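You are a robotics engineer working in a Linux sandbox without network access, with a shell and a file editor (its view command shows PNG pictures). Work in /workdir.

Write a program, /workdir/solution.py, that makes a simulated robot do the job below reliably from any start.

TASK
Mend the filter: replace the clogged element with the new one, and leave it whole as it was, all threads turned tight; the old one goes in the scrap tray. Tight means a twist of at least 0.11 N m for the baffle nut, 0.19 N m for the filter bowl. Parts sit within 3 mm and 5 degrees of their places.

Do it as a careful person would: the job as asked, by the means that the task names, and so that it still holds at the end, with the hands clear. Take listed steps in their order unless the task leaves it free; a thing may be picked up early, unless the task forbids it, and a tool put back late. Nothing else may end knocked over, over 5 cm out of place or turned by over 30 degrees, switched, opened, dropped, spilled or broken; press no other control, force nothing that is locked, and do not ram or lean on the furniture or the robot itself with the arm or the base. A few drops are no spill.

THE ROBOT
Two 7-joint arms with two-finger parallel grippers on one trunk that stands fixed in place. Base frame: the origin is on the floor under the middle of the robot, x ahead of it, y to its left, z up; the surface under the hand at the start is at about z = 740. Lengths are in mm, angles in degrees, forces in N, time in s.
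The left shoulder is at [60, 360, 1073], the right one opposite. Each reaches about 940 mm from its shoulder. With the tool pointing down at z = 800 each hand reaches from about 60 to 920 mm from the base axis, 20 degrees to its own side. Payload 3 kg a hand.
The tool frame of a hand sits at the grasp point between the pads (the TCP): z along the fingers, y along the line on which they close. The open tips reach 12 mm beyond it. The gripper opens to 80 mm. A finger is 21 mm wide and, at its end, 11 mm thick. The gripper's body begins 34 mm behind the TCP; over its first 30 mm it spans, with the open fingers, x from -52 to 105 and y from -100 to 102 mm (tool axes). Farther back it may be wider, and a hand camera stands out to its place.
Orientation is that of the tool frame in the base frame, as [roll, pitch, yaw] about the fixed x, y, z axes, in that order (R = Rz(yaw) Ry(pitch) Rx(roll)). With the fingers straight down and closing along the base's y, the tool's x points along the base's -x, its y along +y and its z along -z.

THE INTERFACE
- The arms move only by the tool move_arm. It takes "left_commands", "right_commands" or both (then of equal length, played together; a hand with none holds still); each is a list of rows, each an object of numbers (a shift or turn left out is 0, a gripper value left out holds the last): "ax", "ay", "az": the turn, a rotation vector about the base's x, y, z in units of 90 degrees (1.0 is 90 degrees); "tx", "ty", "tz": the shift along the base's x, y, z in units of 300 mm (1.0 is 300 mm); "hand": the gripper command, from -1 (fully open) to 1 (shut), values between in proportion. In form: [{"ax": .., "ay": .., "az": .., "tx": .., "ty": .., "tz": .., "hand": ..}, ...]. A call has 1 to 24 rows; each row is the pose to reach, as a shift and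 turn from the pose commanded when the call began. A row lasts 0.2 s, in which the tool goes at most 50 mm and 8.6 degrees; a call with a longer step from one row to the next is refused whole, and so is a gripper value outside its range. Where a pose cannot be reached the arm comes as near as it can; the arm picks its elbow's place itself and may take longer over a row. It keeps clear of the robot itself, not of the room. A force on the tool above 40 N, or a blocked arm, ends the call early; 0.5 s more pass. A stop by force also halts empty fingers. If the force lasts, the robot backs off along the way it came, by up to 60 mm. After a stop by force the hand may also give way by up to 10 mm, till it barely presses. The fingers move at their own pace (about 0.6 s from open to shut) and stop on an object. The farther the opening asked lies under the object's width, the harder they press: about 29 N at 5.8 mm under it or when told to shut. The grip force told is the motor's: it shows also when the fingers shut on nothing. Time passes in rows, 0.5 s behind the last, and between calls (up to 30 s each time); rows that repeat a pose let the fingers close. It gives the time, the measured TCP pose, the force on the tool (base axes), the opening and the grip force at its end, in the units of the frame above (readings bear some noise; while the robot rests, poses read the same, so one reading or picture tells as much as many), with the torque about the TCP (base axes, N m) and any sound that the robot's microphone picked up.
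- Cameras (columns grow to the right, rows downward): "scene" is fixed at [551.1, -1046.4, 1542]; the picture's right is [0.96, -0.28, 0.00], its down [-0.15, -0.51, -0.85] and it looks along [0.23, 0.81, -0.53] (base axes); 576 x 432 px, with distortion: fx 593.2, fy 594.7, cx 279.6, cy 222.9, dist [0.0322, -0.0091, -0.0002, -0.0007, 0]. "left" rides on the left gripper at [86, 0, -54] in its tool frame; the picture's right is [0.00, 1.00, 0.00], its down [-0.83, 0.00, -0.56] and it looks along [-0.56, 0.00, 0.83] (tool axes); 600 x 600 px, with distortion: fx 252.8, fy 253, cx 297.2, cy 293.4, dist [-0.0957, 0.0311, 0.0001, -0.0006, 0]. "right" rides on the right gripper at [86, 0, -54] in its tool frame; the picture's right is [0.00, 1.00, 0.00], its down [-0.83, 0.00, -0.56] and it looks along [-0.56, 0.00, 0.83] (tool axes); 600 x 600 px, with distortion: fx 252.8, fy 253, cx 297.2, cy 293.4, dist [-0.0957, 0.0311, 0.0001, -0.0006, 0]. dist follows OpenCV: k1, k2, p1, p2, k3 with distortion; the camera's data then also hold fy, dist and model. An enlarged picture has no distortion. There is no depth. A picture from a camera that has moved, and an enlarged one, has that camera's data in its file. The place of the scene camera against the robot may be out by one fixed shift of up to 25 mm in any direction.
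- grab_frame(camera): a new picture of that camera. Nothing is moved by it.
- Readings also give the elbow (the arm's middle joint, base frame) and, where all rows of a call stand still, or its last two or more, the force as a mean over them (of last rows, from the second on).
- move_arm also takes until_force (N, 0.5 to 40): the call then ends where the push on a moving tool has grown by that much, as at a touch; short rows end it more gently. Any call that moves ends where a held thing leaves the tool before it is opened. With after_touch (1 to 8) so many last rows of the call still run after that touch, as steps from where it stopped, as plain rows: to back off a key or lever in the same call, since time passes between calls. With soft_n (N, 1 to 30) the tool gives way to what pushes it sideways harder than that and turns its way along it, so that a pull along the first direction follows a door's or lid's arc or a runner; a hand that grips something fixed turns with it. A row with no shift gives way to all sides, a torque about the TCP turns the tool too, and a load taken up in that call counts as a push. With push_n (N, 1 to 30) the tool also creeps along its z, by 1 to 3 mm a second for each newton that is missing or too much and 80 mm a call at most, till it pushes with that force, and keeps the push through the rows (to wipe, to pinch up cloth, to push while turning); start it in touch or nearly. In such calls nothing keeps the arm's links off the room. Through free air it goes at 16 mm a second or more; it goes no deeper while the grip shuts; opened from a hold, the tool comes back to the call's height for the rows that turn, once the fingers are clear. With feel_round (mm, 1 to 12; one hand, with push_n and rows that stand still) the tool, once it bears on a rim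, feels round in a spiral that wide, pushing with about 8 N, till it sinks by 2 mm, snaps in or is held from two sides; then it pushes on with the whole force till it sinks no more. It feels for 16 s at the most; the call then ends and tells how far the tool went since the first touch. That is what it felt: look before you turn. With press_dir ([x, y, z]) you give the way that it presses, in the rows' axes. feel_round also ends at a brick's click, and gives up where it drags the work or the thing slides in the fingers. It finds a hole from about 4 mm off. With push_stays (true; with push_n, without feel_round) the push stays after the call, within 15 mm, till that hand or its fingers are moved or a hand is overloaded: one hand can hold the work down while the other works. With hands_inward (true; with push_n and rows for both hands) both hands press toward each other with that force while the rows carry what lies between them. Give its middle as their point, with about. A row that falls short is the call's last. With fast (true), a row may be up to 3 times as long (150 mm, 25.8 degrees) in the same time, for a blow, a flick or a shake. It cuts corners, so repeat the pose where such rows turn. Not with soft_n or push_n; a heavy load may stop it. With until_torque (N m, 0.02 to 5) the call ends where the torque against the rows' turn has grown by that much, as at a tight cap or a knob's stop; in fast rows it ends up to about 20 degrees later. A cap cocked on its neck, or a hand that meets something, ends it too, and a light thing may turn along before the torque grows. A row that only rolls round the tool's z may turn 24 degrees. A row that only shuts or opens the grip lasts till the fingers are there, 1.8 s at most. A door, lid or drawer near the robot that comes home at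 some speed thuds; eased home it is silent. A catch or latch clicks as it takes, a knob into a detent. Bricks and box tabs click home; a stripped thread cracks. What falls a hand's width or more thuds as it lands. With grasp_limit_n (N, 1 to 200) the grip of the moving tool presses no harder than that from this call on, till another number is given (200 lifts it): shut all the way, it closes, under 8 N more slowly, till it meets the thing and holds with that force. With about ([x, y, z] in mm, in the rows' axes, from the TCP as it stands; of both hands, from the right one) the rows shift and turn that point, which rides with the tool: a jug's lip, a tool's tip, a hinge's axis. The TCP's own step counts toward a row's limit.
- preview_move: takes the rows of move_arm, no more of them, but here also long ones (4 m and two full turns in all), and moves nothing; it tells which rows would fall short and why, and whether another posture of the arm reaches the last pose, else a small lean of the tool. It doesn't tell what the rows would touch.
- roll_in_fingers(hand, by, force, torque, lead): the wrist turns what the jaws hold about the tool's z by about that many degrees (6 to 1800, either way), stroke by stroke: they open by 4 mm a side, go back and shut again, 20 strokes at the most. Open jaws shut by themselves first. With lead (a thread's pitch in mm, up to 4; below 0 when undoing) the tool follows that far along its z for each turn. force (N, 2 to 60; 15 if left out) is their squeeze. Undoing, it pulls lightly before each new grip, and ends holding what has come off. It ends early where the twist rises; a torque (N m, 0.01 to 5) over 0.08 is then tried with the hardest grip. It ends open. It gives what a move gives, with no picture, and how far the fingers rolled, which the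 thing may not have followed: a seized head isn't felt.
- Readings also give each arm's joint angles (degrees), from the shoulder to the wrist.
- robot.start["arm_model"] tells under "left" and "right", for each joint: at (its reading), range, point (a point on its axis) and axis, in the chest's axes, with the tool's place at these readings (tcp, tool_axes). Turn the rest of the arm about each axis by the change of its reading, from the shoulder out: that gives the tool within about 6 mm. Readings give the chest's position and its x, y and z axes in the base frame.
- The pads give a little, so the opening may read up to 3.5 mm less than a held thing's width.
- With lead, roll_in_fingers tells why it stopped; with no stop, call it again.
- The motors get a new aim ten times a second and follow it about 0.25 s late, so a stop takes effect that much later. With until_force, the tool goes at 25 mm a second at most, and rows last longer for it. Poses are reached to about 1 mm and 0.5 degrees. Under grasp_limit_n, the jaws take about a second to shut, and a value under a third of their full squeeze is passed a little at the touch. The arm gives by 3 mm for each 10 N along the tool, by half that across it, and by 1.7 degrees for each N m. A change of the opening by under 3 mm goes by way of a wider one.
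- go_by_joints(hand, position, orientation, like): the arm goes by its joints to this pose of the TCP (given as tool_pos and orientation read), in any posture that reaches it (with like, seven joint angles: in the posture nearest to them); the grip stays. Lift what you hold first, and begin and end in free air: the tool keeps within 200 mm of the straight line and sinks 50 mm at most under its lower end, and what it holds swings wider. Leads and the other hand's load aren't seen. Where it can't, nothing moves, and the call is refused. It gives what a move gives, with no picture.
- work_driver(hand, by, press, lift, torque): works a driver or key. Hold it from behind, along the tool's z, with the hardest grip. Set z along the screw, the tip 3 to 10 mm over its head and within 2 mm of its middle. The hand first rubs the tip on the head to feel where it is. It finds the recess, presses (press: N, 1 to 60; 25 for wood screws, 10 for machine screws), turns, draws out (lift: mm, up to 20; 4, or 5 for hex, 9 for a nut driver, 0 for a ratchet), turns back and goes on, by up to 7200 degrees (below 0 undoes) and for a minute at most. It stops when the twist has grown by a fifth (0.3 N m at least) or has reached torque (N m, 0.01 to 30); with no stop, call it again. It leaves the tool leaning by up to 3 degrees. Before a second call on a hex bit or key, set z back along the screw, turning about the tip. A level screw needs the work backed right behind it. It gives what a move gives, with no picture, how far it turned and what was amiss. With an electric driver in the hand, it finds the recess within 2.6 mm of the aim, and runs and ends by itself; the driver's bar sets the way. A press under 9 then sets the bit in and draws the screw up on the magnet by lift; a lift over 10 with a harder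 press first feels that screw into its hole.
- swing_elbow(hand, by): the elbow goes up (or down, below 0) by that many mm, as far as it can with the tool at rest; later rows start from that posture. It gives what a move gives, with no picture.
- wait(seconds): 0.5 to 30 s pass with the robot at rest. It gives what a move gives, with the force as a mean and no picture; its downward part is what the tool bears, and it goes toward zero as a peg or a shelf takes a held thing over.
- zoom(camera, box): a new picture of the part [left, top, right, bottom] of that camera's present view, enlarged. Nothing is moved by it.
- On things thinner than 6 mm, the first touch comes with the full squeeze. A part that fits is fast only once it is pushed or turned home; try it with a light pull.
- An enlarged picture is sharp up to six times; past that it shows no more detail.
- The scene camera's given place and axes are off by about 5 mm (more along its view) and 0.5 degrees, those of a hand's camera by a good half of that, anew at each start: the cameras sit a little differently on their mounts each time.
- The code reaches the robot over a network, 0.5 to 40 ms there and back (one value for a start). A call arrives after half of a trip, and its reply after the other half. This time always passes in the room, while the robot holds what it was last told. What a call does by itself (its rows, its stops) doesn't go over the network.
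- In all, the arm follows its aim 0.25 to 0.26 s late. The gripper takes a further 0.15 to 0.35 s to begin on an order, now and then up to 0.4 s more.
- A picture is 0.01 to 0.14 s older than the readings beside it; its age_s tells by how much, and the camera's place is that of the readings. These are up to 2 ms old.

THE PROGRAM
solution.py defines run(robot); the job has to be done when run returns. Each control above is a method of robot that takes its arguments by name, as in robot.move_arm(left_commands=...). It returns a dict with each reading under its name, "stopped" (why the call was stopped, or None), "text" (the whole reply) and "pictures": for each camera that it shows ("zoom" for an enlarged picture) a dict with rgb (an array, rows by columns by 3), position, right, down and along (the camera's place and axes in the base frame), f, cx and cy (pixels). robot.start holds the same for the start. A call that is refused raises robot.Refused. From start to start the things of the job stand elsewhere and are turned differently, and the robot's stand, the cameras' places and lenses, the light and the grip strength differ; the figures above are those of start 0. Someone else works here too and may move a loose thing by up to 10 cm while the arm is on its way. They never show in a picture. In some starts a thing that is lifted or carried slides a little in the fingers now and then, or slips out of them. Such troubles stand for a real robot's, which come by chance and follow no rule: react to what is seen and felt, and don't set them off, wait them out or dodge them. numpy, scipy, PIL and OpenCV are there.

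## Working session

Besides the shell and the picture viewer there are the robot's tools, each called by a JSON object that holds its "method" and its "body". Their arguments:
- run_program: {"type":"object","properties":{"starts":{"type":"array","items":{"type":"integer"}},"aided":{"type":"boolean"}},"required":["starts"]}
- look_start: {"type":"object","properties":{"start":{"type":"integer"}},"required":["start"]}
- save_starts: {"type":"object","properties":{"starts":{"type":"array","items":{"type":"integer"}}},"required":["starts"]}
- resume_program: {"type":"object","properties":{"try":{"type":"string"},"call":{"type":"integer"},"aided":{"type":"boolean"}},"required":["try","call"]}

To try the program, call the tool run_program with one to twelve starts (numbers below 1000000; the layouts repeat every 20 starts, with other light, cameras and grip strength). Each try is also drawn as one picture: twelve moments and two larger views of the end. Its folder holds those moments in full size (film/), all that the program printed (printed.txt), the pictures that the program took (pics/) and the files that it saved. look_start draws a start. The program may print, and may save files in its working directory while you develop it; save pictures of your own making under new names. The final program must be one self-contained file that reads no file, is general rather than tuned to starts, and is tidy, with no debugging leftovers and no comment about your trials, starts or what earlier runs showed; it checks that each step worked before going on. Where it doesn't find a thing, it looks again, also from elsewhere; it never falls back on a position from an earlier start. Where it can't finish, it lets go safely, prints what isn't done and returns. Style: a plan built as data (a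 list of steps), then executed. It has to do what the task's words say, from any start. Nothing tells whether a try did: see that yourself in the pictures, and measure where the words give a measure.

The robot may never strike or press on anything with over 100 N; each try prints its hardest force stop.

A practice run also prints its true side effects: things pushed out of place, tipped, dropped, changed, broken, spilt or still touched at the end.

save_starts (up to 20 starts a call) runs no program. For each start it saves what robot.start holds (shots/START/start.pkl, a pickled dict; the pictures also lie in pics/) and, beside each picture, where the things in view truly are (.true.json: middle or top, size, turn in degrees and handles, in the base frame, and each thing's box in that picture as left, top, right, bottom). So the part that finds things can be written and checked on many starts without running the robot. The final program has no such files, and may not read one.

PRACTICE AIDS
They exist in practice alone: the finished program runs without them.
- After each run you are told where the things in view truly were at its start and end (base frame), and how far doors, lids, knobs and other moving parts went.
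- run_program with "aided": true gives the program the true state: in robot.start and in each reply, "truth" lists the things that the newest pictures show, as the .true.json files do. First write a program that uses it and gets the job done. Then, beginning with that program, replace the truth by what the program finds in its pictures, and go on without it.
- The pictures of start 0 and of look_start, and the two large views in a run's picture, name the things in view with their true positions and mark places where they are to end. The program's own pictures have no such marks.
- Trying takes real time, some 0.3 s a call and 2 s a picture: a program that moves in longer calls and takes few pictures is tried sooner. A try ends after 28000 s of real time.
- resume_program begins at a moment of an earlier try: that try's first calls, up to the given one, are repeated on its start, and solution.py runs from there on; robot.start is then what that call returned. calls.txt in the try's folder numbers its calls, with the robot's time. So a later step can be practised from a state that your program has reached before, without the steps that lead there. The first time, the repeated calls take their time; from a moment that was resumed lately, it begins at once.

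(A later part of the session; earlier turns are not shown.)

```bash
cd /workdir && cat dev/p2.py
```

```text
# ----------------------------------------------------------------------------- seeing

# The edge scores from which a picture counts as showing a part, and as showing it beyond doubt.
LIKELY, SURE = 0.42, 0.55
# From above, the edges of an upright nut include those of one that is upside down.
UPSIDE_DOWN_DOUBT = 0.05


class View:
    """An enlarged, and so undistorted, picture.

    mount corrects the camera's given place and axes; grey is how that camera shows the bench.
    """

    def __init__(self, picture, mount=np.zeros(6), grey=np.zeros(3)):
        given = np.array([picture[name] for name in ("right", "down", "along")])
        self.picture, self.grey = picture, np.float32(grey)
        self.eye = picture["position"] + mount[:3] @ given
        self.axes = Rotation.from_rotvec(mount[3:], degrees=True).as_matrix().T @ given
        self.f, self.centre = picture["f"], np.array([picture["cx"], picture["cy"]])
        self.blurs = {}

    def project(self, points):
        local = (points - self.eye) @ self.axes.T
        return self.centre + self.f * local[..., :2] / np.maximum(local[..., 2:], 1.0)

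    def cast(self, points, z):
        """The places (x, y) at that height which the camera sees in line with the points."""
        rays = points - self.eye
        return self.eye[:2] + rays[..., :2] * (z - self.eye[2]) / rays[..., 2:]

    def sigma_for(self, mm, pose):
        """The blur, in half pixels, that matches so many mm at that pose's distance."""
        return max(0.8, round(2 * mm * self.f / distance(pose.foot[0], self.eye)) / 2)

    def tones(self, sigma):
        """The colours, blurred, as logs of their ratio to the bench's."""
        if sigma not in self.blurs:
            logs = np.log(self.picture["rgb"].astype(np.float32) + 12) - self.grey
            self.blurs[sigma] = cv2.GaussianBlur(logs, (0, 0), sigma)
        return self.blurs[sigma]

    def cover(self, bodies, margin=3):
        """1 where the picture is free of these bodies, else 0."""
        free = np.ones(self.picture["rgb"].shape[:2], np.uint8)
        for body in bodies:
            corners = np.clip(self.project(body.skin()), -1e4, 1e4).astype(np.int32)
            cv2.fillConvexPoly(free, cv2.convexHull(corners), 0)
        return cv2.erode(free, np.ones((2 * margin + 1,) * 2, np.uint8)).astype(np.float32)


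def best(fits):
    """Of (score, finding), the one with the highest score."""
    return max(fits, key=lambda fit: fit[0], default=(0, None))


def sample(image, pixels):
    pixels = pixels.astype(np.float32)
    return cv2.remap(image, pixels[..., 0], pixels[..., 1], cv2.INTER_LINEAR)


class Chart:
    """A level grid of points; a view drawn on it shows that plane as seen from straight above."""

    def __init__(self, centre, half, step, z):
        self.step = step
        ticks = [c + step * np.arange(-round(h / step), round(h / step) + 1)
                 for c, h in zip(centre, half)]
        self.points = np.stack(np.broadcast_arrays(ticks[0][:, None], ticks[1][None], z), -1)

    def draw(self, view, hidden=(), sigma=0.6):
        """The view's tones on the grid, and where they are in sight."""
        pixels = view.project(self.points)
        return sample(view.tones(sigma), pixels), sample(view.cover(hidden), pixels) > 0.99

    def blur(self, image, mm, weight):
        weight = weight.astype(np.float32)
        smooth = [cv2.GaussianBlur(x, (0, 0), mm / self.step) for x in (image * weight, weight)]
        return smooth[0] / (smooth[1] + 1e-3)

    def peak(self, image):
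        return self.points.reshape(-1, 3)[image.argmax()]

    def patches(self, mask, least):
        """The connected patches of at least that area, each as points, the largest first."""
        count, labels, stats, _ = cv2.connectedComponentsWithStats(mask.astype(np.uint8))
        order = sorted(range(1, count), key=lambda i: -stats[i, cv2.CC_STAT_AREA])
        return [self.points[labels == i][:, :2] for i in order
                if stats[i, cv2.CC_STAT_AREA] * self.step ** 2 >= least]


def bench_chart(step=2.0, z=BENCH):
    return Chart((820, 0), (320, 720), step, z)


def hue(tones, colour):
    r, g, b = np.moveaxis(tones, -1, 0)
    if colour == "blue":
        return b - r > 0.6
    if colour == "green":
        return g - np.maximum(r, b) > 0.25
    if colour == "red":
        return (r - g > 0.8) & (g - b < 0.3 * (r - g))
    if colour == "brown":
        return (r - g > 0.3) & (g - b > 0.3 * (r - g)) & (g - b < 1.3 * (r - g))
    if colour == "brass":
        return (g - b > 0.25) & (g - b > r - g) & (r > g)
    return np.ptp(tones, axis=-1) < 0.3


def rectangle(points):
    """Middle, half sizes (short side first) and yaw of the least rectangle round the points."""
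    centre, (a, b), yaw = cv2.minAreaRect(points.astype(np.float32))
    if a > b:
        a, b, yaw = b, a, yaw + 90
    return np.array(centre), np.array([a, b]) / 2, (yaw + 90) % 180 - 90


def find_board(chart, drawings):
    """The leaning instruction board, by the dark-to-bright step along its foot."""
    steps, far_half = [], chart.points[..., 0] > chart.points[..., 0].mean()
    for tones, seen in drawings:
        grey = tones.mean(-1)
        step = np.minimum(np.roll(grey, -3, 0), np.roll(grey, -6, 0)) - np.roll(grey, 2, 0)
        valid = far_half & np.roll(seen, -6, 0) & np.roll(seen, 2, 0) & (np.roll(grey, -3, 0) > 0)
        steps.append(np.clip(step / 0.3, 0, 1) * valid)
    steps = np.max(steps, axis=0).astype(np.float32)
    steps[-8:] = 0
    reach = int(BOARD_WIDTH / 2 / chart.step)
    fits = []
    for yaw in np.arange(-40, 41, 1.0):
        line = np.zeros((2 * reach + 1,) * 2, np.float32)
        along = np.arange(-reach, reach + 1)
        line[np.rint(reach - along * np.sin(np.radians(yaw))).astype(int),
             np.rint(reach + along * np.cos(np.radians(yaw))).astype(int)] += 1 / len(along)
        score = cv2.filter2D(steps, -1, line, borderType=cv2.BORDER_CONSTANT)
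        fits.append((score.max(), (chart.peak(score), yaw)))
    score, (foot, yaw) = best(fits)
    if score < 0.35:
        return []
    rotation = turn(UP, yaw) * turn([0, 1, 0], BOARD_LEAN)
    return [Box(foot + rotation.apply([30, 0, BOARD_FACE / 2]),
                [30, BOARD_WIDTH / 2 + 15, BOARD_FACE / 2], rotation)]


def find_binders(chart, drawings):
    """A tall box over each big green patch."""
    green = np.any([hue(tones, "green") & seen for tones, seen in drawings], axis=0)
    return [Box.standing(centre, (*half + 10, 330), yaw)
            for centre, half, yaw in map(rectangle, chart.patches(green, 2500))]


def find_bench(chart, drawings):
    """Two opposite corners of the bench top, which is the widest stretch of even grey."""
    even = []
    for tones, seen in drawings:
        grey = tones.mean(-1)
        slope = np.hypot(*np.gradient(cv2.GaussianBlur(grey, (0, 0), 1), chart.step))
        even.append(seen & hue(tones, "plain") & (np.abs(grey) < 0.4) & (slope < 0.012))
    even = cv2.erode(np.any(even, axis=0).astype(np.uint8), np.ones((5, 5), np.uint8))
    for top in chart.patches(even, 1e5):
        return top.min(0), top.max(0)
    raise Trouble("the bench is not in sight")


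def find_tray(view, hidden):
    """The tray's middle and yaw, from the outline that its red rim and foot make together."""
    chart = bench_chart(1.5, BENCH + TRAY[2])
    tones, seen = chart.draw(view, hidden)
    patches = chart.patches(hue(tones, "red") & seen, 6000)
    if not patches:
        return None
    hull = cv2.convexHull(patches[0].astype(np.float32))[:, 0]
    ways = direction(90, np.arange(0, 360, 10))[:, :2]
    extent = (hull @ ways.T).max(0)

    def misfit(guess):
        corners = Box.standing(guess[:2], np.subtract(TRAY, (8, 8, 0)), guess[2]).skin()
        return (view.cast(corners, BENCH + TRAY[2]) @ ways.T).max(0) + 5 - extent

    centre, _, yaw = rectangle(hull)
    fit = min((least_squares(misfit, [*centre, yaw + d]) for d in (0, 90)), key=lambda f: f.cost)
    return (fit.x[:2], fit.x[2]) if np.abs(fit.fun).max() < 8 else None


def shows_tray(view, xy, yaw, hidden):
    """Whether the picture is red all along what it shows of the tray's walls, if that is there."""
    chart, tray = Chart(xy, (80, 80), 1.5, BENCH + TRAY[2]), Box.standing(xy, TRAY, yaw)
    tones, seen = chart.draw(view, hidden)
    walls = tray.covers(chart.points[..., :2], 5) & ~tray.covers(chart.points[..., :2], 11)
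    return (hue(tones, "red") & walls & seen).sum() > 0.9 * max((walls & seen).sum(), walls.sum() / 2)


def screw_match(view, chart):
    """How like a screw head (a bright ring round a dark socket) each place of the chart looks."""
    red = np.exp(chart.draw(view)[0][..., 0])
    reach = round(6 / chart.step)
    radius = np.hypot(*np.mgrid[-reach:reach + 1, -reach:reach + 1]) * chart.step
    ring = ((radius > 2.5) & (radius < 5)).astype(np.float32)
    ring = cv2.GaussianBlur(ring, (0, 0), 0.3 / chart.step)
    return np.pad(cv2.matchTemplate(red, ring, cv2.TM_CCOEFF_NORMED), reach), red


def find_screw_pattern(view, xy):
    """The stand's middle and yaw near xy, by at least three of its four screws."""
    chart = Chart(xy, (110, 110), 0.5, BENCH + SCREW_TOP)
    match = cv2.dilate(screw_match(view, chart)[0], np.ones((7, 7), np.uint8))
    fits = []
    for yaw in np.arange(-90, 90, 1.5):
        shifts = np.rint(turn(UP, yaw).apply(SCREWS)[:, :2] / chart.step).astype(int)
        layers = np.array([np.roll(match, -shift, (0, 1)) for shift in shifts])
        score = (layers.sum(0) - 0.8 * layers.min(0)) / 3.2
        fits.append((score.max(), (chart.peak(score)[:2], yaw)))
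    score, stand = best(fits)
    return stand if score > 0.6 else None


def find_screws(view, xy, yaw):
    """(screw, pixel) for each screw of the stand that shows clearly."""
    found = []
    for screw in SCREWS:
        chart = Chart(xy + turn(UP, yaw).apply(screw)[:2], (15, 15), 0.2, BENCH + SCREW_TOP)
        match, red = screw_match(view, chart)
        if match.max() < 0.75:
            continue
        spot = chart.peak(match)
        for _ in range(3):
            radius = distance(chart.points, spot)
            bright = np.median(red[(radius > 3.2) & (radius < 4)])
            contrast = max(bright - np.median(red[radius < 1.5]), 1)
            socket = np.clip(2 * (bright - red) / contrast - 0.5, 0, 1) * (radius < 3.5)
            spot = np.average(chart.points.reshape(-1, 3), axis=0, weights=socket.ravel() + 1e-9)
        found.append((screw, view.project(spot)))
    return found


def solve_mount(sightings, xy, yaw):
    """(mount, stand's middle, its yaw, error in pixels) from many (picture, screw, pixel)."""
    def misfit(guess):
        place, spin = np.array([*guess[6:8], BENCH + SCREW_TOP + guess[8]]), turn(UP, guess[9])
        errors = [View(picture, guess[:6]).project(place + spin.apply(screw)) - pixel
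                  for picture, screw, pixel in sightings]
        priors = np.r_[guess[:3] / 2.5, guess[3:6] / 0.25, guess[8] / 0.5]
        return np.r_[np.concatenate(errors) / 0.5, priors]

    fit = least_squares(misfit, np.r_[np.zeros(6), xy, 0, yaw], loss="soft_l1")
    return fit.x[:6], fit.x[6:8], fit.x[9], 0.5 * np.median(np.abs(fit.fun[:2 * len(sightings)]))


def outline(part, pose, eye):
    """Points on the part's edges for many poses at once, their tangents, and which are in sight."""
    foot, axis = pose.foot[:, None], pose.axis[:, None]
    level = ((eye - foot) * axis).sum(-1)
    toward = eye - foot - level[..., None] * axis
    away, toward = np.linalg.norm(toward, axis=-1), unit(toward)
    aside = np.cross(axis, toward)
    rows = []

    def add(radius, angle, height, round_edge, shows=True):
        rows.append(np.broadcast_arrays(radius, angle + 0 * level, height, round_edge, shows))

    for radius, low, high in part.drums:
        graze = np.arccos(np.minimum(radius / away, 1))
        arc = np.linspace(-1, 1, int(np.clip(2 * radius, 10, 28)))[None] * 0.97
        add(radius, arc * np.where(level > high, np.pi, graze), high, 1)
        add(radius, arc * np.where(level < low, np.pi, graze), low, 1)
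        heights = np.linspace(low, high, int(np.clip((high - low) / 3, 1, 10)) + 2)[None, 1:-1]
        for side in (-1, 1):
            add(radius, side * graze, heights, 0, away > radius)
    if part.bore:
        add(part.bore, np.linspace(-3, 3, 16)[None], np.where(level > 0, part.height, 0), 1,
            (level > part.height) | (level < 0))
    radius, angle, height, round_edge, shows = (np.concatenate(c, 1) for c in zip(*rows))
    x, y = radius * np.cos(angle), radius * np.sin(angle)
    # A point is out of sight if the line from it to the eye runs through a solid drum.
    for size, low, high in part.drums[:2] if part is NUT else part.drums[:1]:
        rise = np.where(np.abs(level - height) < 1e-6, 1e-6, level - height)
        enter, leave = np.sort(np.clip([(low - height) / rise, (high - height) / rise], 0, 1), 0)
        nearest = np.clip((x * (x - away) + y * y) / ((away - x) ** 2 + y * y), enter, leave)
        inside = np.hypot(x + (away - x) * nearest, y * (1 - nearest)) < size - 0.3
        shows = shows & ~(inside & (leave - enter > 1e-3))
    points = foot + x[..., None] * toward + y[..., None] * aside + height[..., None] * axis
    around = unit(x[..., None] * aside - y[..., None] * toward)
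    return points, np.where(round_edge[..., None] > 0, around, axis), shows


def edge_score(view, part, pose, sigma):
    """For many poses: the share (0 to 1) of the part's edges along which the picture has one."""
    points, tangents, shows = outline(part, pose, view.eye)
    pixels = view.project(points)
    normals = unit(view.project(points + tangents) - pixels)[..., ::-1] * [sigma, -sigma]
    tones = view.tones(sigma)
    step = distance(sample(tones, pixels + normals), sample(tones, pixels - normals))
    last = np.array(tones.shape[1::-1]) - 1
    framed = ((pixels > 2 * sigma) & (pixels < last - 2 * sigma)).all(-1)
    return (step / (step + 0.1) * (shows & framed)).sum(1) / np.maximum(shows.sum(1), 1)


def refine(view, part, make_pose, guess, step, crowd=120):
    """Search round the guess, from blurred to sharp, for the pose that fits the picture's edges."""
    rng = np.random.default_rng(0)
    mean, cov = np.array(guess, float), np.diag([0.7 * step, 0.7 * step, 8.0]) ** 2
    for mm in np.geomspace(step / 2, 0.2, 4 + round(2 * step)):
        tries = np.vstack([mean, rng.multivariate_normal(mean, cov, crowd)])
        poses = make_pose(tries)
        scores = edge_score(view, part, poses, view.sigma_for(mm, poses))
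        elite = tries[np.argsort(-scores)[:crowd // 12]]
        mean, cov = elite[:crowd // 40].mean(0), 1.5 * np.cov(elite.T) + 0.05 * cov
    pose = make_pose(mean[None])
    score = edge_score(view, part, pose, view.sigma_for(0.2, pose))[0]
    return score, Pose(pose.foot[0], pose.axis[0])


def fit_resting(view, part, xy, spread, floor_at, obstacles):
    """(score, pose) for each way the part may rest, its thick end's middle within spread of xy."""
    for tip, height in part.rests:
        def make_pose(rows):
            axis = direction(tip, rows[:, 2])
            feet = np.c_[rows[:, :2] - part.middle * axis[:, :2], floor_at(rows[:, :2]) + height]
            return Pose(feet, axis)

        lying = 0 < tip < 180
        step = 3 if lying else 1.5
        ticks = np.arange(-spread, spread + 1, step)
        headings = np.arange(0, 180 if tip == 90 else 360, 12) if lying else [0]
        grid = np.array(list(product(xy[0] + ticks, xy[1] + ticks, headings)))
        poses = make_pose(grid)
        scores = edge_score(view, part, poses, view.sigma_for(step / 2, poses))
        scores *= has_room(part, poses, obstacles)
        for _ in range(3):
            guess = grid[scores.argmax()]
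            score, pose = refine(view, part, make_pose, guess, step)
            if has_room(part, pose, obstacles):
                yield score - UPSIDE_DOWN_DOUBT * (tip == 180), pose
            if lying:
                scores[np.abs(wrap(grid[:, 2] - guess[2])) < 40] = 0
            else:
                scores[distance(grid, guess) < 4] = 0


def fit_on_axis(view, part, xy, low, high):
    """(score, pose) of the part upright within a mm or so of xy, its foot between two heights."""
    foot = np.array([*xy, (low + high) / 2])
    for step, span, sigma in ((1.0, (high - low) / 2, 3.0), (0.4, 2.0, 2.0)):
        play = np.arange(-1.2, 1.3, 0.4) if step < 1 else (-1, 0, 1)
        shifts = np.array(list(product(play, play, np.arange(-span, span + 0.1, step))))
        feet = [*xy, foot[2]] + shifts
        scores = edge_score(view, part, Pose(feet, np.tile(UP, (len(feet), 1))), sigma)
        scores -= 0.005 * np.square(shifts[:, :2]).sum(1)
        foot = feet[scores.argmax()]
    return scores.max(), Pose(foot, UP)


def shows_colour(view, part, pose):
    def tones_on(drums):
        return view.tones(1.0)[view.cover(drums, 0) == 0]

    drums = solids(part, pose)
    if part is BOWL:
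        drain, drums = tones_on(drums[2:]), drums[:1]
        behind_wall = angle_between(pose.axis, view.eye - pose.foot) > 110
        if not behind_wall and hue(drain, "brass").sum() <= 0.1 * len(drain):
            return False
    tones = tones_on(drums)
    dark = tones.mean(-1) < -0.5
    if part.colour == "brown":
        return hue(tones, "brown").sum() > 0.4 * len(tones)
    return (hue(tones, "plain") & (dark == (part.colour == "black"))).sum() > 0.12 * len(tones)


def likely_spots(view, colour, hidden, margin):
    """Where a small thing of that colour may lie on the bench, the likeliest first.

    margin(xy) tells how far in from the bench's edges a place is.
    """
    chart = bench_chart(2.0, BENCH + (22 if colour == "white" else 12))
    tones, seen = chart.draw(view, hidden)
    on_bench = seen & (margin(view.cast(chart.points, BENCH)) > 0)
    grey, plain = tones.mean(-1), hue(tones, "plain")
    if colour == "brown":
        strength, least = chart.blur(hue(tones, "brown"), 7, seen), 0.3
    elif colour == "black":
        shade = chart.blur(grey, 40, on_bench & (grey > -0.5)) - grey
        dark = plain * np.clip((shade - 0.2) / 0.4, 0, 1)
        strength, least = chart.blur(dark, 9, on_bench) - chart.blur(dark, 30, on_bench), 0.12
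    else:
        grey = np.where(plain, np.maximum(grey, -0.4), -0.2)
        bright = np.maximum(grey - chart.blur(grey, 18, on_bench), 0)
        strength, least = chart.blur(bright, 6, seen) - chart.blur(bright, 18, seen), 0.025
    strength = (strength * seen * (margin(chart.points[..., :2]) > -10)).astype(np.float32)
    peaks = (strength > least) & (strength == cv2.dilate(strength, np.ones((17, 17), np.uint8)))
    return list(chart.points[peaks][np.argsort(-strength[peaks]), :2])


def is_bare(view, xy, hidden):
    """Whether nothing with a sharp edge shows on the bench round xy."""
    chart = Chart(xy, (40, 40), 1.0, BENCH)
    tones, seen = chart.draw(view, hidden, 1.0)
    slope = np.linalg.norm(np.gradient(tones, axis=(0, 1)), axis=(0, 3))
    return ((slope > 0.08) & seen).sum() < 40
```

```bash
cd /workdir && cat dev/p3.py
```

```text
# ----------------------------------------------------------------------------- the hands
# A stance is [x, y, z, yaw, lean]: the tool points down at that place, turned by yaw about the
# upright and by lean about its closing line. A hold is a part's pose in the tool's frame.

PAD = np.array([0.0, 0.0, 3.5])
CAMERA = np.array([86.0, 0.0, -54.0])
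CAMERA_AXES = np.array([[0, 1, 0], [-0.83, 0, -0.56], [-0.56, 0, 0.83]])
SHOULDER = np.array([60.0, 360.0, 0.0])  # the left one, from the chest
WRIST_BEHIND, WRIST_ASIDE, WRIST_REACH = 207, 88, 712
FOREARM = 62  # its radius
WRIST_PLAY = 150  # how far the wrist is turned either way from the middle of its range
MOST_LEAN = 50
RELEASE = 12  # by how much the fingers open to let go


def attitude(stance):
    return turn(UP, stance[..., 3]) * turn([0, 1, 0], 180 + stance[..., 4])


def raised(stance, mm):
    return stance + np.multiply.outer(mm, [0, 0, 1, 0, 0])


def carried(hold, stance):
    rotation = attitude(stance)
    return Pose(stance[:3] + rotation.apply(hold.foot), rotation.apply(hold.axis))


def hold_of(pose, stance):
    back = attitude(stance).inv()
    return Pose(back.apply(pose.foot - stance[:3]), back.apply(pose.axis))


def slant_of(hold):
    return np.degrees(np.arctan2(hold.axis[0], -hold.axis[2]))


def stance_for(in_tool, place, yaw, lean):
    """The stance at each yaw that brings a point of the tool's frame to the place."""
    stance = np.stack(np.broadcast_arrays(*place, yaw, lean), -1)
    stance[..., :3] -= attitude(stance).apply(in_tool)
    return stance


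def spaced(path, step, twist):
    """The way along the path, from after its start, in stances at most step and twist apart."""
    change = np.diff(path, axis=0)
    rows = np.maximum(np.linalg.norm(change[:, :3], axis=1) / step,
                      np.linalg.norm(change[:, 3:], axis=1) / twist)
    gone = np.r_[0, np.cumsum(rows + 1e-9)]
    marks = np.linspace(0, gone[-1], int(np.ceil(gone[-1])) + 1)[1:]
    return np.stack([np.interp(marks, gone, column) for column in np.transpose(path)], -1)


def fingers(gap):
    """The fingers and the gripper's face, as boxes (from, to) in the tool's frame."""
    return [((-24, -103, -60), (24, 103, -34))] + [
        box for side in (-1, 1) for box in (
            ((-10, side * gap / 2, -8), (10, side * (gap / 2 + 15), 12)),
            ((-11, side * (gap / 2 + 6), -34), (11, side * (gap / 2 + 26), -8)))]


@lru_cache(maxsize=None)
def hand_skin(gap):
    """Points on the gripper, its camera and the wrist, in the tool's frame."""
    boxes = fingers(gap) + [((-32, -103, -112), (32, 103, -34)), ((-53, -17, -82), (-28, 17, -44)),
                            ((30, -16, -84), (111, 16, -48))]
    tool = Pose(np.zeros(3), UP)
    bodies = [Box.between(*box) for box in boxes]
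    bodies += [Drum(tool, 90, -160, -115), Drum(tool, 70, -280, -160)]
    dome = 55 * direction(*np.mgrid[15:106:15, 0:360:15]).reshape(-1, 3)
    bulges = [dome + [0, y, -81] for y in (-55, 55)]
    return np.concatenate([body.skin(14) for body in bodies] + bulges)


class Hand:
    """One arm: it keeps count of the pose that it was last told, which all rows start from."""

    def __init__(self, robot, name, side):
        self.robot, self.name, self.side = robot, name, side
        self.shoulder = robot.start["chest position"] + SHOULDER * [1, side, 1]
        self.lens = robot.start["pictures"][name]
        self.mount, self.grey = np.zeros(6), np.zeros(3)
        self.filter_axis = self.part = self.hold = None
        self.reply = robot.start
        self.adopt_measured(-side * 45)

    def reading(self, name):
        return np.array(self.reply[f"{self.name}_{name}"])

    def measured(self):
        rotation = Rotation.from_euler("xyz", self.reading("orientation"), degrees=True)
        return self.reading("tool_pos"), rotation

    def adopt_measured(self, yaw_near):
        self.point, self.rotation = self.measured()
        closing, along = self.rotation.apply([[0, 1, 0], [0, 0, 1]])
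        yaw = yaw_near + wrap(heading(closing) - 90 - yaw_near)
        lean = np.degrees(np.arctan2(-along @ direction(90, yaw), -along[2]))
        self.stance = np.array([*self.point, yaw, lean])

    def middle_yaw(self, place):
        """The yaw at which the wrist stands in the middle of its range."""
        return heading(place[..., :2] - self.shoulder[:2]) - 45 * self.side

    def unwrap(self, place, yaw):
        return self.middle_yaw(place) + wrap(yaw - self.middle_yaw(place))

    def wrist(self, stance):
        """The wrist's middle: behind the tool, and off its axis on the shoulder's side."""
        along = attitude(stance).apply([0, 0, 1])
        behind = stance[..., :3] - WRIST_BEHIND * along
        return behind + WRIST_ASIDE * unit(np.cross(along, np.cross(self.shoulder - behind, along)))

    def spare_reach(self, stance):
        return WRIST_REACH - distance(self.wrist(stance), self.shoulder)

    def clearance(self, stances, skin, obstacles):
        """At each stance: how near the skin and the forearm come to the obstacles and the bench."""
        points = stances[:, None, :3] + skin @ attitude(stances).as_matrix().transpose(0, 2, 1)
        wrist = self.wrist(stances)[:, None]
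        forearm = wrist + unit(self.shoulder - wrist) * [[0], [60], [120]]
        points = np.concatenate([points, forearm], 1)
        girth = np.r_[np.zeros(len(skin)), 3 * [FOREARM]]
        nearest = np.full(len(stances), np.inf)
        for body in obstacles:
            nearest = np.minimum(nearest, (body.distance(points) - girth).min(1))
        return nearest, (points[..., 2] - girth).min(1) - BENCH

    def drawn_in(self, stances, spare=3):
        """The stances, moved toward the shoulder as far as the arm's reach asks."""
        stances = np.array(stances, float)
        for _ in range(5):
            short = np.maximum(spare - self.spare_reach(stances), 0)
            stances[..., :2] += short[..., None] * unit(self.shoulder[:2] - stances[..., :2])
        return stances

    def rows(self, path):
        rows, last = [], np.zeros(3)
        for stance in path:
            spin = (attitude(stance) * self.rotation.inv()).as_rotvec(degrees=True)
            last = min((spin + 360 * k * unit(spin) for k in (0, -1, 1)),
                       key=lambda option: distance(option, last))
            values = np.r_[(stance[:3] - self.point) / 300, last / 90].tolist()
            rows.append(dict(zip(("tx", "ty", "tz", "ax", "ay", "az"), values)))
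        return rows

    def can_reach(self, stances):
        """Whether the arm can go through these stances, from where it is."""
        legs = zip([self.stance, *stances], stances)
        rows = self.rows(np.vstack([spaced(leg, 400, 60) for leg in legs]))
        reply = self.robot.preview_move(**{f"{self.name}_commands": rows[:24]})
        return f"{self.name} hand would fall short" not in reply

    def send(self, rows, **options):
        self.reply = self.robot.move_arm(**{f"{self.name}_commands": rows}, **options)

    def follow(self, path, **options):
        """Go through the stances. True if a stop that the options ask for cut the way short."""
        for first in range(0, len(path), 24):
            leg = path[first:first + 24]
            self.send(self.rows(leg), **options)
            point, rotation = self.measured()
            lag = (rotation * attitude(leg).inv()).magnitude() * 100 + distance(point, leg[:, :3])
            astray = lag[-1] > 12
            if self.reply["stopped"] or astray or "push_n" in options:
                self.adopt_measured(leg[lag.argmin(), 3])
            else:
                self.stance, self.point, self.rotation = leg[-1], leg[-1, :3], attitude(leg[-1])
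            self.check_load()
            if self.reply["stopped"] and options:
                return True
            if (self.reply["stopped"] or astray) and not options:
                raise Trouble(f"the {self.name} hand was held up on its way")
        return False

    def move(self, stance, step=40, twist=8, **options):
        return self.follow(spaced([self.stance, stance], step, twist), **options)

    def roll(self, stance, **options):
        """Turn to the stance about the upright tool's own axis, which allows longer rows."""
        return self.move(stance, 0.9, 21, **options)

    def settle(self, stance):
        """Come to rest at the stance, taking out what the count of the pose has drifted."""
        self.move(stance, 15)
        for _ in range(3):
            point, rotation = self.measured()
            error = rotation * self.rotation.inv()
            if np.abs(point - self.point).max() < 0.45 and np.degrees(error.magnitude()) < 0.4:
                break
            self.point = self.point + 0.6 * (point - self.point)
            self.rotation = Rotation.from_rotvec(0.6 * error.as_rotvec()) * self.rotation
            self.follow(np.array([stance, stance]))

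    def open(self, gap):
        self.part = self.hold = None
        self.send([{"hand": 1 - min(gap, 80) / 40}])

    def let_go(self):
        self.open(self.reading("finger_gap") + RELEASE)

    def shut_on(self, part):
        self.send([{"hand": 1}])
        if self.reading("finger_gap") < part.thinnest:
            raise Trouble(f"the fingers did not close on the {part.name}")

    def check_load(self):
        if self.part and self.reading("finger_gap") < self.part.thinnest:
            slip = Slip(self.part, self.load_pose().foot[:2])
            self.part = self.hold = None
            raise slip

    def load_pose(self):
        point, rotation = self.measured()
        return Pose(point + rotation.apply(self.hold.foot), rotation.apply(self.hold.axis))

    def view(self, target=None, radius=None):
        """The camera's whole view, or the part of it that shows so much round the target."""
        middle, half = np.array([300, 300]), 300
        if target is not None:
            point, rotation = self.measured()
            local = CAMERA_AXES @ (rotation.inv().apply(target - point) - CAMERA)
            scale = self.lens["f"] / max(local[2], 1)
            half = int(np.clip(scale * radius, 50, 300))
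            pixel = [self.lens["cx"], self.lens["cy"]] + scale * local[:2]
            middle = np.clip(pixel, half, 600 - half)
        box = [int(edge) for edge in (*middle - half, *middle + half)]
        picture = self.robot.zoom(camera=self.name, box=box)["pictures"]["zoom"]
        return View(picture, self.mount, self.grey)

    def blinkers(self):
        """What of the hand and its load stands in its own camera's way."""
        point, rotation = self.measured()
        boxes = [Box.between(*box) for box in fingers(self.reading("finger_gap"))]
        own = [Box(point + rotation.apply(box.centre), box.half + 2, rotation) for box in boxes]
        return own + (solids(self.part, self.load_pose(), 4) if self.part else [])

    def skin(self):
        """Points on the hand and its load, in the tool's frame."""
        load = solids(self.part, self.hold) if self.part else []
        gap = round(self.reading("finger_gap").item())
        return np.concatenate([hand_skin(gap)] + [drum.skin(10) for drum in load])
```

```bash
cd /workdir && sed -n 1,420p dev/p4.py
```

```text
# ----------------------------------------------------------------------------- choosing grips

# Where a part is to be let go, and at which angles of its axis from upright.
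Goal = namedtuple("Goal", "kind xy floor tips")
# How far from the part's foot the pads meet it, by what angle they are turned from lying flat
# on it, and how wide they open first.
Pinch = namedtuple("Pinch", "along skew opening")
Grip = namedtuple("Grip", "hand stance hold pinch")
YAWS = np.arange(0, 360, 10)
LEANS = np.r_[-48:-16:8, -16:16:4, 16:49:8]


def cheapest(options, penalty):
    """Of (cost, option), the least once its penalty, which is slow to work out, is added."""
    least = (np.inf, None)
    for cost, option in sorted(options, key=lambda pair: pair[0]):
        if cost >= least[0]:
            break
        least = min(least, (cost + penalty(option), option), key=lambda pair: pair[0])
    return least


def are_alike(grip, other):
    apart = np.abs(grip.stance - other.stance)
    return grip.hand is other.hand and np.all(apart < [15, 15, 15, 25, 10])


def strain(hand, stances, slack=0):
    """How awkward each stance is for the arm."""
    off_middle = np.abs(stances[:, 3] - hand.middle_yaw(stances))
    spare = np.minimum(hand.spare_reach(stances), hand.spare_reach(raised(stances, 120)))
    cost = (stances[:, 4] / 12) ** 2 + (off_middle / 100) ** 2 + np.maximum(0, 15 - spare) / 5
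    return np.where((off_middle < WRIST_PLAY) & (spare > -slack), cost, np.inf)


def crowding(hand, stance, gap, obstacles):
    """How tight the way straight down to the stance is."""
    way = raised(stance, np.array([0, 20, 50, 100]))
    near, low = hand.clearance(way, hand_skin(gap), obstacles)
    return max(0, 22 - near.min()) ** 2 / 20 if near.min() > 3 and low.min() > 2 else np.inf


def lowest(part, tip):
    """Height of the part's lowest point over its foot when it is tipped by so much."""
    sin, _, cos = direction(tip, 0)
    return min(min(low * cos, high * cos) - radius * abs(sin) for radius, low, high in part.drums)


def grips_on(part, pose, yaws, lean, pinch):
    """(stances, hold) with the pads on the part but the finger tips clear of what it lies on."""
    stances = stance_for(PAD, pose.foot + pinch.along * pose.axis, yaws, lean)
    tips = stances[:, 2] - [10, 0, 12] @ np.abs(direction(lean, 0))
    floor = pose.foot[2] + lowest(part, angle_between(pose.axis, UP))
    stances = raised(stances, np.maximum(0, floor + 3 - tips))
    return stances, hold_of(pose, stances[0] - [0, 0, 0, pinch.skew, 0])


def rough_pinches(part):
    """The further ways to take a lying part that will do for merely shifting it."""
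    if part.height < part.opening:
        ways = product([part.height / 2], range(-90, 90, 15))
    else:
        ways = product([part.middle, part.height / 2.5, part.grip], range(-30, 31, 15))
    return [Pinch(along, skew, part.opening + min(abs(skew), 30) * 3 // 5) for along, skew in ways]


def grip_options(hand, part, pose, goal):
    """(cost, grip) for each way in which the hand might take the part."""
    poses, fans, pinches = [pose], [YAWS], [Pinch(part.grip, 0, part.opening)]
    if is_lying(pose):
        fans = heading(pose.axis) + np.array([[0], [180]])
        if part in (OLD, NEW):
            poses.append(end_for_end(part, pose))
        if goal.kind == "shift":
            pinches += rough_pinches(part)
    elif part in (OLD, NEW):
        # A pinch at the very top is less sure, but lifts the gripper over what stands close by.
        pinches.append(Pinch(part.height - 4, 0, part.opening))
    for pose, yaws, lean, pinch in product(poses, fans, LEANS, pinches):
        stances, hold = grips_on(part, pose, hand.unwrap(pose.foot, yaws + pinch.skew), lean, pinch)
        off_grip = max(pinch.along - part.grip, (part.grip - pinch.along) / 5)
        costs = strain(hand, stances) + min(abs(pinch.skew), 20) + off_grip
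        yield from ((cost, Grip(hand, stance, hold, pinch)) for cost, stance in zip(costs, stances))


def landing(hand, part, hold, goal, obstacles, slack=0):
    """(cost, stance) for the best way to let the part go at the goal."""
    most_lean = 20 if part.thread and goal.kind == "filter" else MOST_LEAN
    tip_cost = 1 / 30 if goal.kind == "tray" else 1 / 2
    options, gripped = [], hold.foot + part.grip * hold.axis
    for tip in {side * tip for tip in goal.tips for side in (-1, 1)}:
        lean = wrap(tip + slant_of(hold))
        if abs(lean) < most_lean:
            height = goal.floor - lowest(part, tip) + part.grip * direction(tip, 0)[2]
            place = np.r_[goal.xy, height]
            stances = stance_for(gripped, place, hand.unwrap(place, YAWS), lean)
            costs = strain(hand, stances, slack) + tip_cost * (abs(tip) - min(goal.tips))
            if goal.kind == "shift" and 45 < abs(tip) < 135:
                # A lying part is easiest to stand up with its top toward the shoulder.
                tops = heading(attitude(stances).apply(hold.axis))
                costs += (wrap(tops - heading(hand.shoulder - place)) / 25) ** 2
            options += zip(costs, stances)
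    return cheapest(options, lambda stance: crowding(hand, stance, part.width + RELEASE, obstacles))


# ----------------------------------------------------------------------------- the bench

class Scene:
    """What is known of the bench. A part that is held or lost has no entry in poses."""

    def __init__(self):
        self.corners = self.stand = self.tray = None
        self.furniture, self.taken, self.poses, self.last_seen = [], [], {}, {}

    def margin(self, xy):
        """How far in from the bench's edges."""
        return np.minimum(xy - self.corners[0], self.corners[1] - xy).min(-1)

    def on_filter(self, xy, within=8):
        return distance(xy[:2], self.stand[0]) < within

    def place_stand(self, xy, yaw):
        """Note where the stand is, with the filter on it whole."""
        self.stand = (xy.copy(), yaw)
        for part in (BOWL, NUT, OLD):
            self.stack(part, part.seat)

    def stack(self, part, height):
        """Note that the part is on the filter, with its foot so high over the bench."""
        self.poses[part] = upright(self.stand[0], BENCH + height)

    def lose(self, part):
        if part in self.poses:
            self.last_seen[part] = middle_of(part, self.poses.pop(part))[:2]

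    def in_tray(self, place):
        return Box.standing(self.tray[0], TRAY, self.tray[1]).covers(place[..., :2], 8)

    def floor_at(self, xy):
        on_plate = Box.standing(self.stand[0], PLATE, self.stand[1]).covers(xy)
        return BENCH + PLATE[2] * on_plate + TRAY_FLOOR * self.in_tray(xy)

    def fixtures(self):
        """The stand, the filter's head and what is screwed on it, and the furniture."""
        return self.furniture + (stand_solids(*self.stand) if self.stand else [])

    def obstacles(self, but=None, at=None):
        """All that a hand may hit, but for one part and, at the filter, what stands on its axis."""
        bodies = self.fixtures() + (tray_solids(*self.tray) if self.tray else [])
        bodies += [drum for part, pose in self.poses.items() if part is not but
                   for drum in solids(part, pose)]
        if at is not None and self.on_filter(at):
            return [body for body in bodies
                    if isinstance(body, Box) or not self.on_filter(body.centre)]
        return bodies

    def bowl_range(self):
        """The space that the bowl, the one tall loose thing, may fill if someone moves it."""
        if BOWL not in self.poses or self.on_filter(self.poses[BOWL].foot):
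            return []
        return [Drum(upright(self.poses[BOWL].foot), BOWL.radius + 100, 0, BOWL.height)]

    def free_spot(self, part, hands, near, elbow_room):
        """Bare bench near that place, well in from the edges and in easy reach of these hands."""
        points = bench_chart(15, BENCH + 15).points.reshape(-1, 3)
        room = np.min([body.distance(points) for body in self.obstacles(part) + self.taken], axis=0)
        margin = self.margin(points[:, :2])
        stances = np.c_[points, np.zeros((len(points), 2))]
        spare = np.min([hand.spare_reach(stances) for hand in hands], axis=0)
        lacks = np.maximum([elbow_room - room, 200 - margin, 105 - margin, 40 - spare], 0)
        cost = distance(points[:, :2], near) + [5, 1.2, 12, 10] @ lacks
        cost[np.minimum(room, margin) < part.radius + 25] = np.inf
        if cost.min() == np.inf:
            raise Trouble(f"there is no room to put the {part.name} down")
        return points[cost.argmin(), :2]


# ----------------------------------------------------------------------------- the job

# Where a search looks from: (x, y) from the place searched, and the hand's yaw.
LOOKOUTS = ((-110, 0, 0), (0, -140, 70), (0, 140, -70), (20, 0, 180),
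            (-130, -280, 0), (-130, 280, 0))
HAND_CLEAR, LOAD_CLEAR = 110, 48  # how high over the bench an empty hand and a load travel
STROKE = 270  # how far a thread is turned with one grip
TRIES = 7  # at each step of the plan


class Job:
    def __init__(self, robot):
        self.robot, self.scene = robot, Scene()
        self.hands = [Hand(robot, "left", 1), Hand(robot, "right", -1)]
        self.worker = None  # the hand that does the screwing
        self.seated_at = {}  # how high each threaded part was seen to sit before it was undone
        self.found_at = {}  # where the searches for each part have ended
        self.tried = []  # the grips that came to nothing

    # ---- moving about

    def by_nearness(self, xy):
        return sorted(self.hands, key=lambda hand: distance(hand.shoulder[:2], xy))

    def parking(self, hand):
        return np.array([520.0, 400 * hand.side, BENCH + 280, 0, 0])

    def make_way(self, hand):
        for other in self.hands:
            if other is not hand and distance(other.point, self.parking(other)[:3]) > 20:
                self.go_over(other, self.parking(other))

    def travel(self, hand, stance):
        self.make_way(hand)
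        self.go_over(hand, stance)

    def go_over(self, hand, stance):
        """Bring the hand over the stance, clear even of what may have been moved; loads go low."""
        obstacles, skin = self.scene.obstacles() + self.scene.bowl_range(), hand.skin()
        way = np.vstack([hand.stance, spaced([hand.stance, stance], 10, 6)])
        unchecked = np.ones(len(way), bool)
        for _ in range(60):
            way = hand.drawn_in(way, -4)
            near, low = hand.clearance(way[unchecked], skin, obstacles)
            unchecked[unchecked] = (near < 12) | (low < (LOAD_CLEAR if hand.part else HAND_CLEAR))
            if not unchecked.any():
                hand.follow(spaced([hand.stance, *way], 25 if hand.part else 35, 8))
                return
            unchecked = binary_dilation(unchecked, iterations=3)
            way[unchecked, 2] += 8
            too_high = unchecked & (way[:, 2] > BENCH + 240)
            way[too_high, :2] += 8 * unit(hand.shoulder[:2] - way[too_high, :2])
        raise Trouble(f"there is no clear way for the {hand.name} hand")

    def rise_clear(self, hand):
        """Straight up, to over all that can stand on the bench or on the filter."""
        if hand.stance[2] < BENCH + 190:
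            hand.move(raised(hand.stance, BENCH + 195 - hand.stance[2]), 20)

    # ---- looking

    def lookouts(self, near):
        """The hands as they stand, then brought to one place after another from which to look."""
        yield from sorted(self.hands, key=lambda hand: distance(hand.point[:2], near))
        for dx, dy, yaw in LOOKOUTS:
            xy = near + (dx, dy)
            hand = self.by_nearness(xy)[0]
            with suppress(Trouble):
                self.travel(hand, hand.drawn_in([*xy, BENCH + 250, hand.unwrap(xy, yaw), 0]))
            yield hand

    def search(self, name, near, find):
        for hand in self.lookouts(near):
            found = find(hand)
            if found is not None:
                return found
        raise Trouble(f"the {name} was not found")

    def spot_stand(self, hand):
        chart = bench_chart()
        tones, seen = chart.draw(hand.view(), hand.blinkers() + self.scene.furniture)
        for patch in chart.patches(hue(tones, "blue") & seen, 2000):
            xy = rectangle(patch)[0]
            if self.scene.margin(xy) > 30:
                found = find_screw_pattern(hand.view(np.r_[xy, BENCH], 110), xy)
                if found is not None:
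                    return found
        return None

    def look_for_tray(self):
        near = (self.scene.tray or self.scene.stand)[0]
        self.scene.tray = self.search("scrap tray", near, lambda hand: find_tray(
            hand.view(), hand.blinkers() + self.scene.furniture))

    def examine(self, hand, part, xy, spread):
        """(score, pose) of the part near xy; the score is 0 if what is there cannot be the part."""
        view = hand.view(np.r_[xy, BENCH + part.middle], part.height + spread + 8)
        fits = fit_resting(view, part, xy, spread, self.scene.floor_at, self.scene.obstacles(part))
        return best(fit for fit in fits if shows_colour(view, part, fit[1]))

    def spot_part(self, hand, part):
        scene = self.scene
        hidden = hand.blinkers() + scene.furniture + stand_solids(*scene.stand)[1:]
        hidden += [drum for other, pose in scene.poses.items() for drum in solids(other, pose)]
        spots = likely_spots(hand.view(), part.colour, hidden, scene.margin)
        spread = 30 if part is BOWL else 18  # of the bowl, only the collar's rim may show dark
        fits = [self.examine(hand, part, xy, spread) for xy in spots[:3]]
        if hand.filter_axis is not None and part in scene.last_seen:
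            score, height = self.height_on_filter(hand, part, part.mouth + 4 - part.seat)
            if abs(height - part.perch) < 3:
                height = part.perch
            fits.append((score - 0.1, upright(scene.stand[0], BENCH + height)))
        return fits

    def locate(self, part):
        """The part's pose. A faint sighting, or one that led nowhere before, is the last resort."""
        if part in self.scene.poses:
            return self.scene.poses[part]
        fits, earlier = [], self.found_at.setdefault(part, [])
        for hand in self.lookouts(self.scene.last_seen.get(part, self.scene.stand[0])):
            for score, pose in self.spot_part(hand, part):
                if score > LIKELY:
                    again = any(distance(middle_of(part, pose), old) < 10 for old in earlier)
                    fits.append((min(score, SURE - 0.1 * (1 - score)) if again else score, pose))
            if best(fits)[0] > SURE:
                break
        if not fits:
            raise Trouble(f"the {part.name} was not found")
        pose = self.scene.poses[part] = best(fits)[1]
        earlier.append(middle_of(part, pose))
        return pose

    def look_again(self, hand, part, spread):
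        """Take a loose part's pose afresh, searching if it is gone. True if it has not moved."""
        before = self.scene.poses[part]
        self.scene.lose(part)
        score, pose = self.examine(hand, part, self.scene.last_seen[part], spread)
        if score < LIKELY:
            self.rise_clear(hand)
            self.locate(part)
            return False
        self.scene.poses[part] = pose
        alike = pose.axis @ before.axis
        shift = distance(middle_of(part, pose), middle_of(part, before))
        return (alike if part.thread else abs(alike)) > 0.95 and shift < 0.6 * spread

    def height_on_filter(self, hand, part, most):
        """(score, height over the bench) of the part's foot, from its seat to so far over it."""
        low, high = BENCH + part.seat - 2, BENCH + part.seat + most
        middle = np.r_[hand.filter_axis, (low + high) / 2 + 0.7 * part.height]
        view = hand.view(middle, 35 + 0.4 * part.height + most / 2)
        score, pose = fit_on_axis(view, part, hand.filter_axis, low, high)
        return score * shows_colour(view, part, pose), pose.foot[2] - BENCH

    def measure_stand(self, hand):
        """Find the filter's axis, and how the hand's camera sits, by three views of the screws."""
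        (xy, yaw), sightings = self.scene.stand, []
        for twist in (-100, 0, 100):
            self.travel(hand, hand.drawn_in([*xy, BENCH + 195, hand.middle_yaw(xy) + twist, 0]))
            view = hand.view(np.r_[xy, BENCH + 20], 95)
            pattern = find_screw_pattern(view, xy)
            screws = find_screws(view, pattern[0] if pattern else xy, yaw)
            sightings += [(view.picture, *screw) for screw in screws]
        if len(sightings) < 6:
            raise Trouble("too few of the stand's screws could be seen")
        mount, xy, yaw, error = solve_mount(sightings, xy, yaw)
        if error > 1.0:
            raise Trouble("the views of the stand do not agree")
        hand.mount, hand.filter_axis = mount, xy
        if hand is self.worker:
            self.scene.place_stand(xy, yaw)

    # ---- carrying

    def choose_grip(self, part, pose, goals):
        """The best grip for the first of the goals that any grip can serve, and that goal."""
        around_part, tightness = self.scene.obstacles(part, pose.foot), {}

        def held(grip):
            return (grip.hand, *np.round(np.ravel(grip.hold), 1))

        def penalty(grip):
            repeats = sum(are_alike(grip, old) for old in self.tried)
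            if repeats > 2 or any(are_alike(grip, old) for old in beyond_reach):
                return np.inf
            here = (grip.hand, grip.pinch, *grip.stance.round())
            if here not in tightness:
                tightness[here] = crowding(grip.hand, grip.stance, grip.pinch.opening, around_part)
            if tightness[here] < np.inf and held(grip) not in arrival:
                arrival[held(grip)] = landing(grip.hand, part, grip.hold, goal, around_goal)
            return tightness[here] + arrival.get(held(grip), [np.inf])[0] + 15 * repeats

        for goal in goals:
            around_goal = self.scene.obstacles(part, goal.xy)
            arrival, beyond_reach = {}, []
            options = [(cost + 8 * (hand is not self.worker), grip) for hand in self.hands
                       for cost, grip in grip_options(hand, part, pose, goal)]
            while len(beyond_reach) < 6 and (grip := cheapest(options, penalty)[1]):
                self.make_way(grip.hand)
                ends = grip.stance, arrival[held(grip)][1]
                if grip.hand.can_reach([raised(end, mm) for end in ends for mm in (90, 0, 90)]):
                    return grip, goal
                beyond_reach.append(grip)
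        return None, None

    def aim(self, part, grip):
        """The chosen grip, brought to where the part is now known to be."""
        pose, (yaw, lean) = self.scene.poses[part], grip.stance[3:]
        if self.scene.on_filter(pose.foot):
            pose = upright(grip.hand.filter_axis, pose.foot[2])
        if pose.axis @ carried(grip.hold, grip.stance - [0, 0, 0, grip.pinch.skew, 0]).axis < 0:
            pose = end_for_end(part, pose)
        if is_lying(pose):
            yaw += wrap(2 * (heading(pose.axis) + grip.pinch.skew - yaw)) / 2
        stances, hold = grips_on(part, pose, [yaw], lean, grip.pinch)
        return grip._replace(stance=stances[0], hold=hold)

    def take(self, part, grip):
        """Close the hand on the part; False if on the way it is seen to have been moved."""
        hand, loose = grip.hand, not self.scene.on_filter(self.scene.poses[part].foot)
        over = 15 + max(part.height - part.grip, part.radius)
        self.tried.append(grip)
        if hand.filter_axis is None:
            self.measure_stand(hand)
        self.travel(hand, grip.stance)
        hand.open(grip.pinch.opening)
        if loose and not self.look_again(hand, part, 12):
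            return False
        hand.move(raised(self.aim(part, grip).stance, over + 15), 15)
        if loose and not self.look_again(hand, part, 6):
            return False
        grip = self.aim(part, grip)
        hand.settle(raised(grip.stance, over))
        self.scene.lose(part)
        if hand.move(grip.stance, 5, until_force=6):
            raise Trouble(f"the fingers met something on their way to the {part.name}")
        hand.shut_on(part)
        if not grip.pinch.skew and hand.reading("finger_gap") > 2 * part.radius + 1.5:
            raise Trouble(f"the {part.name} sits askew in the fingers")
        hand.part, hand.hold = part, grip.hold
        self.tried.pop()
        return True
```

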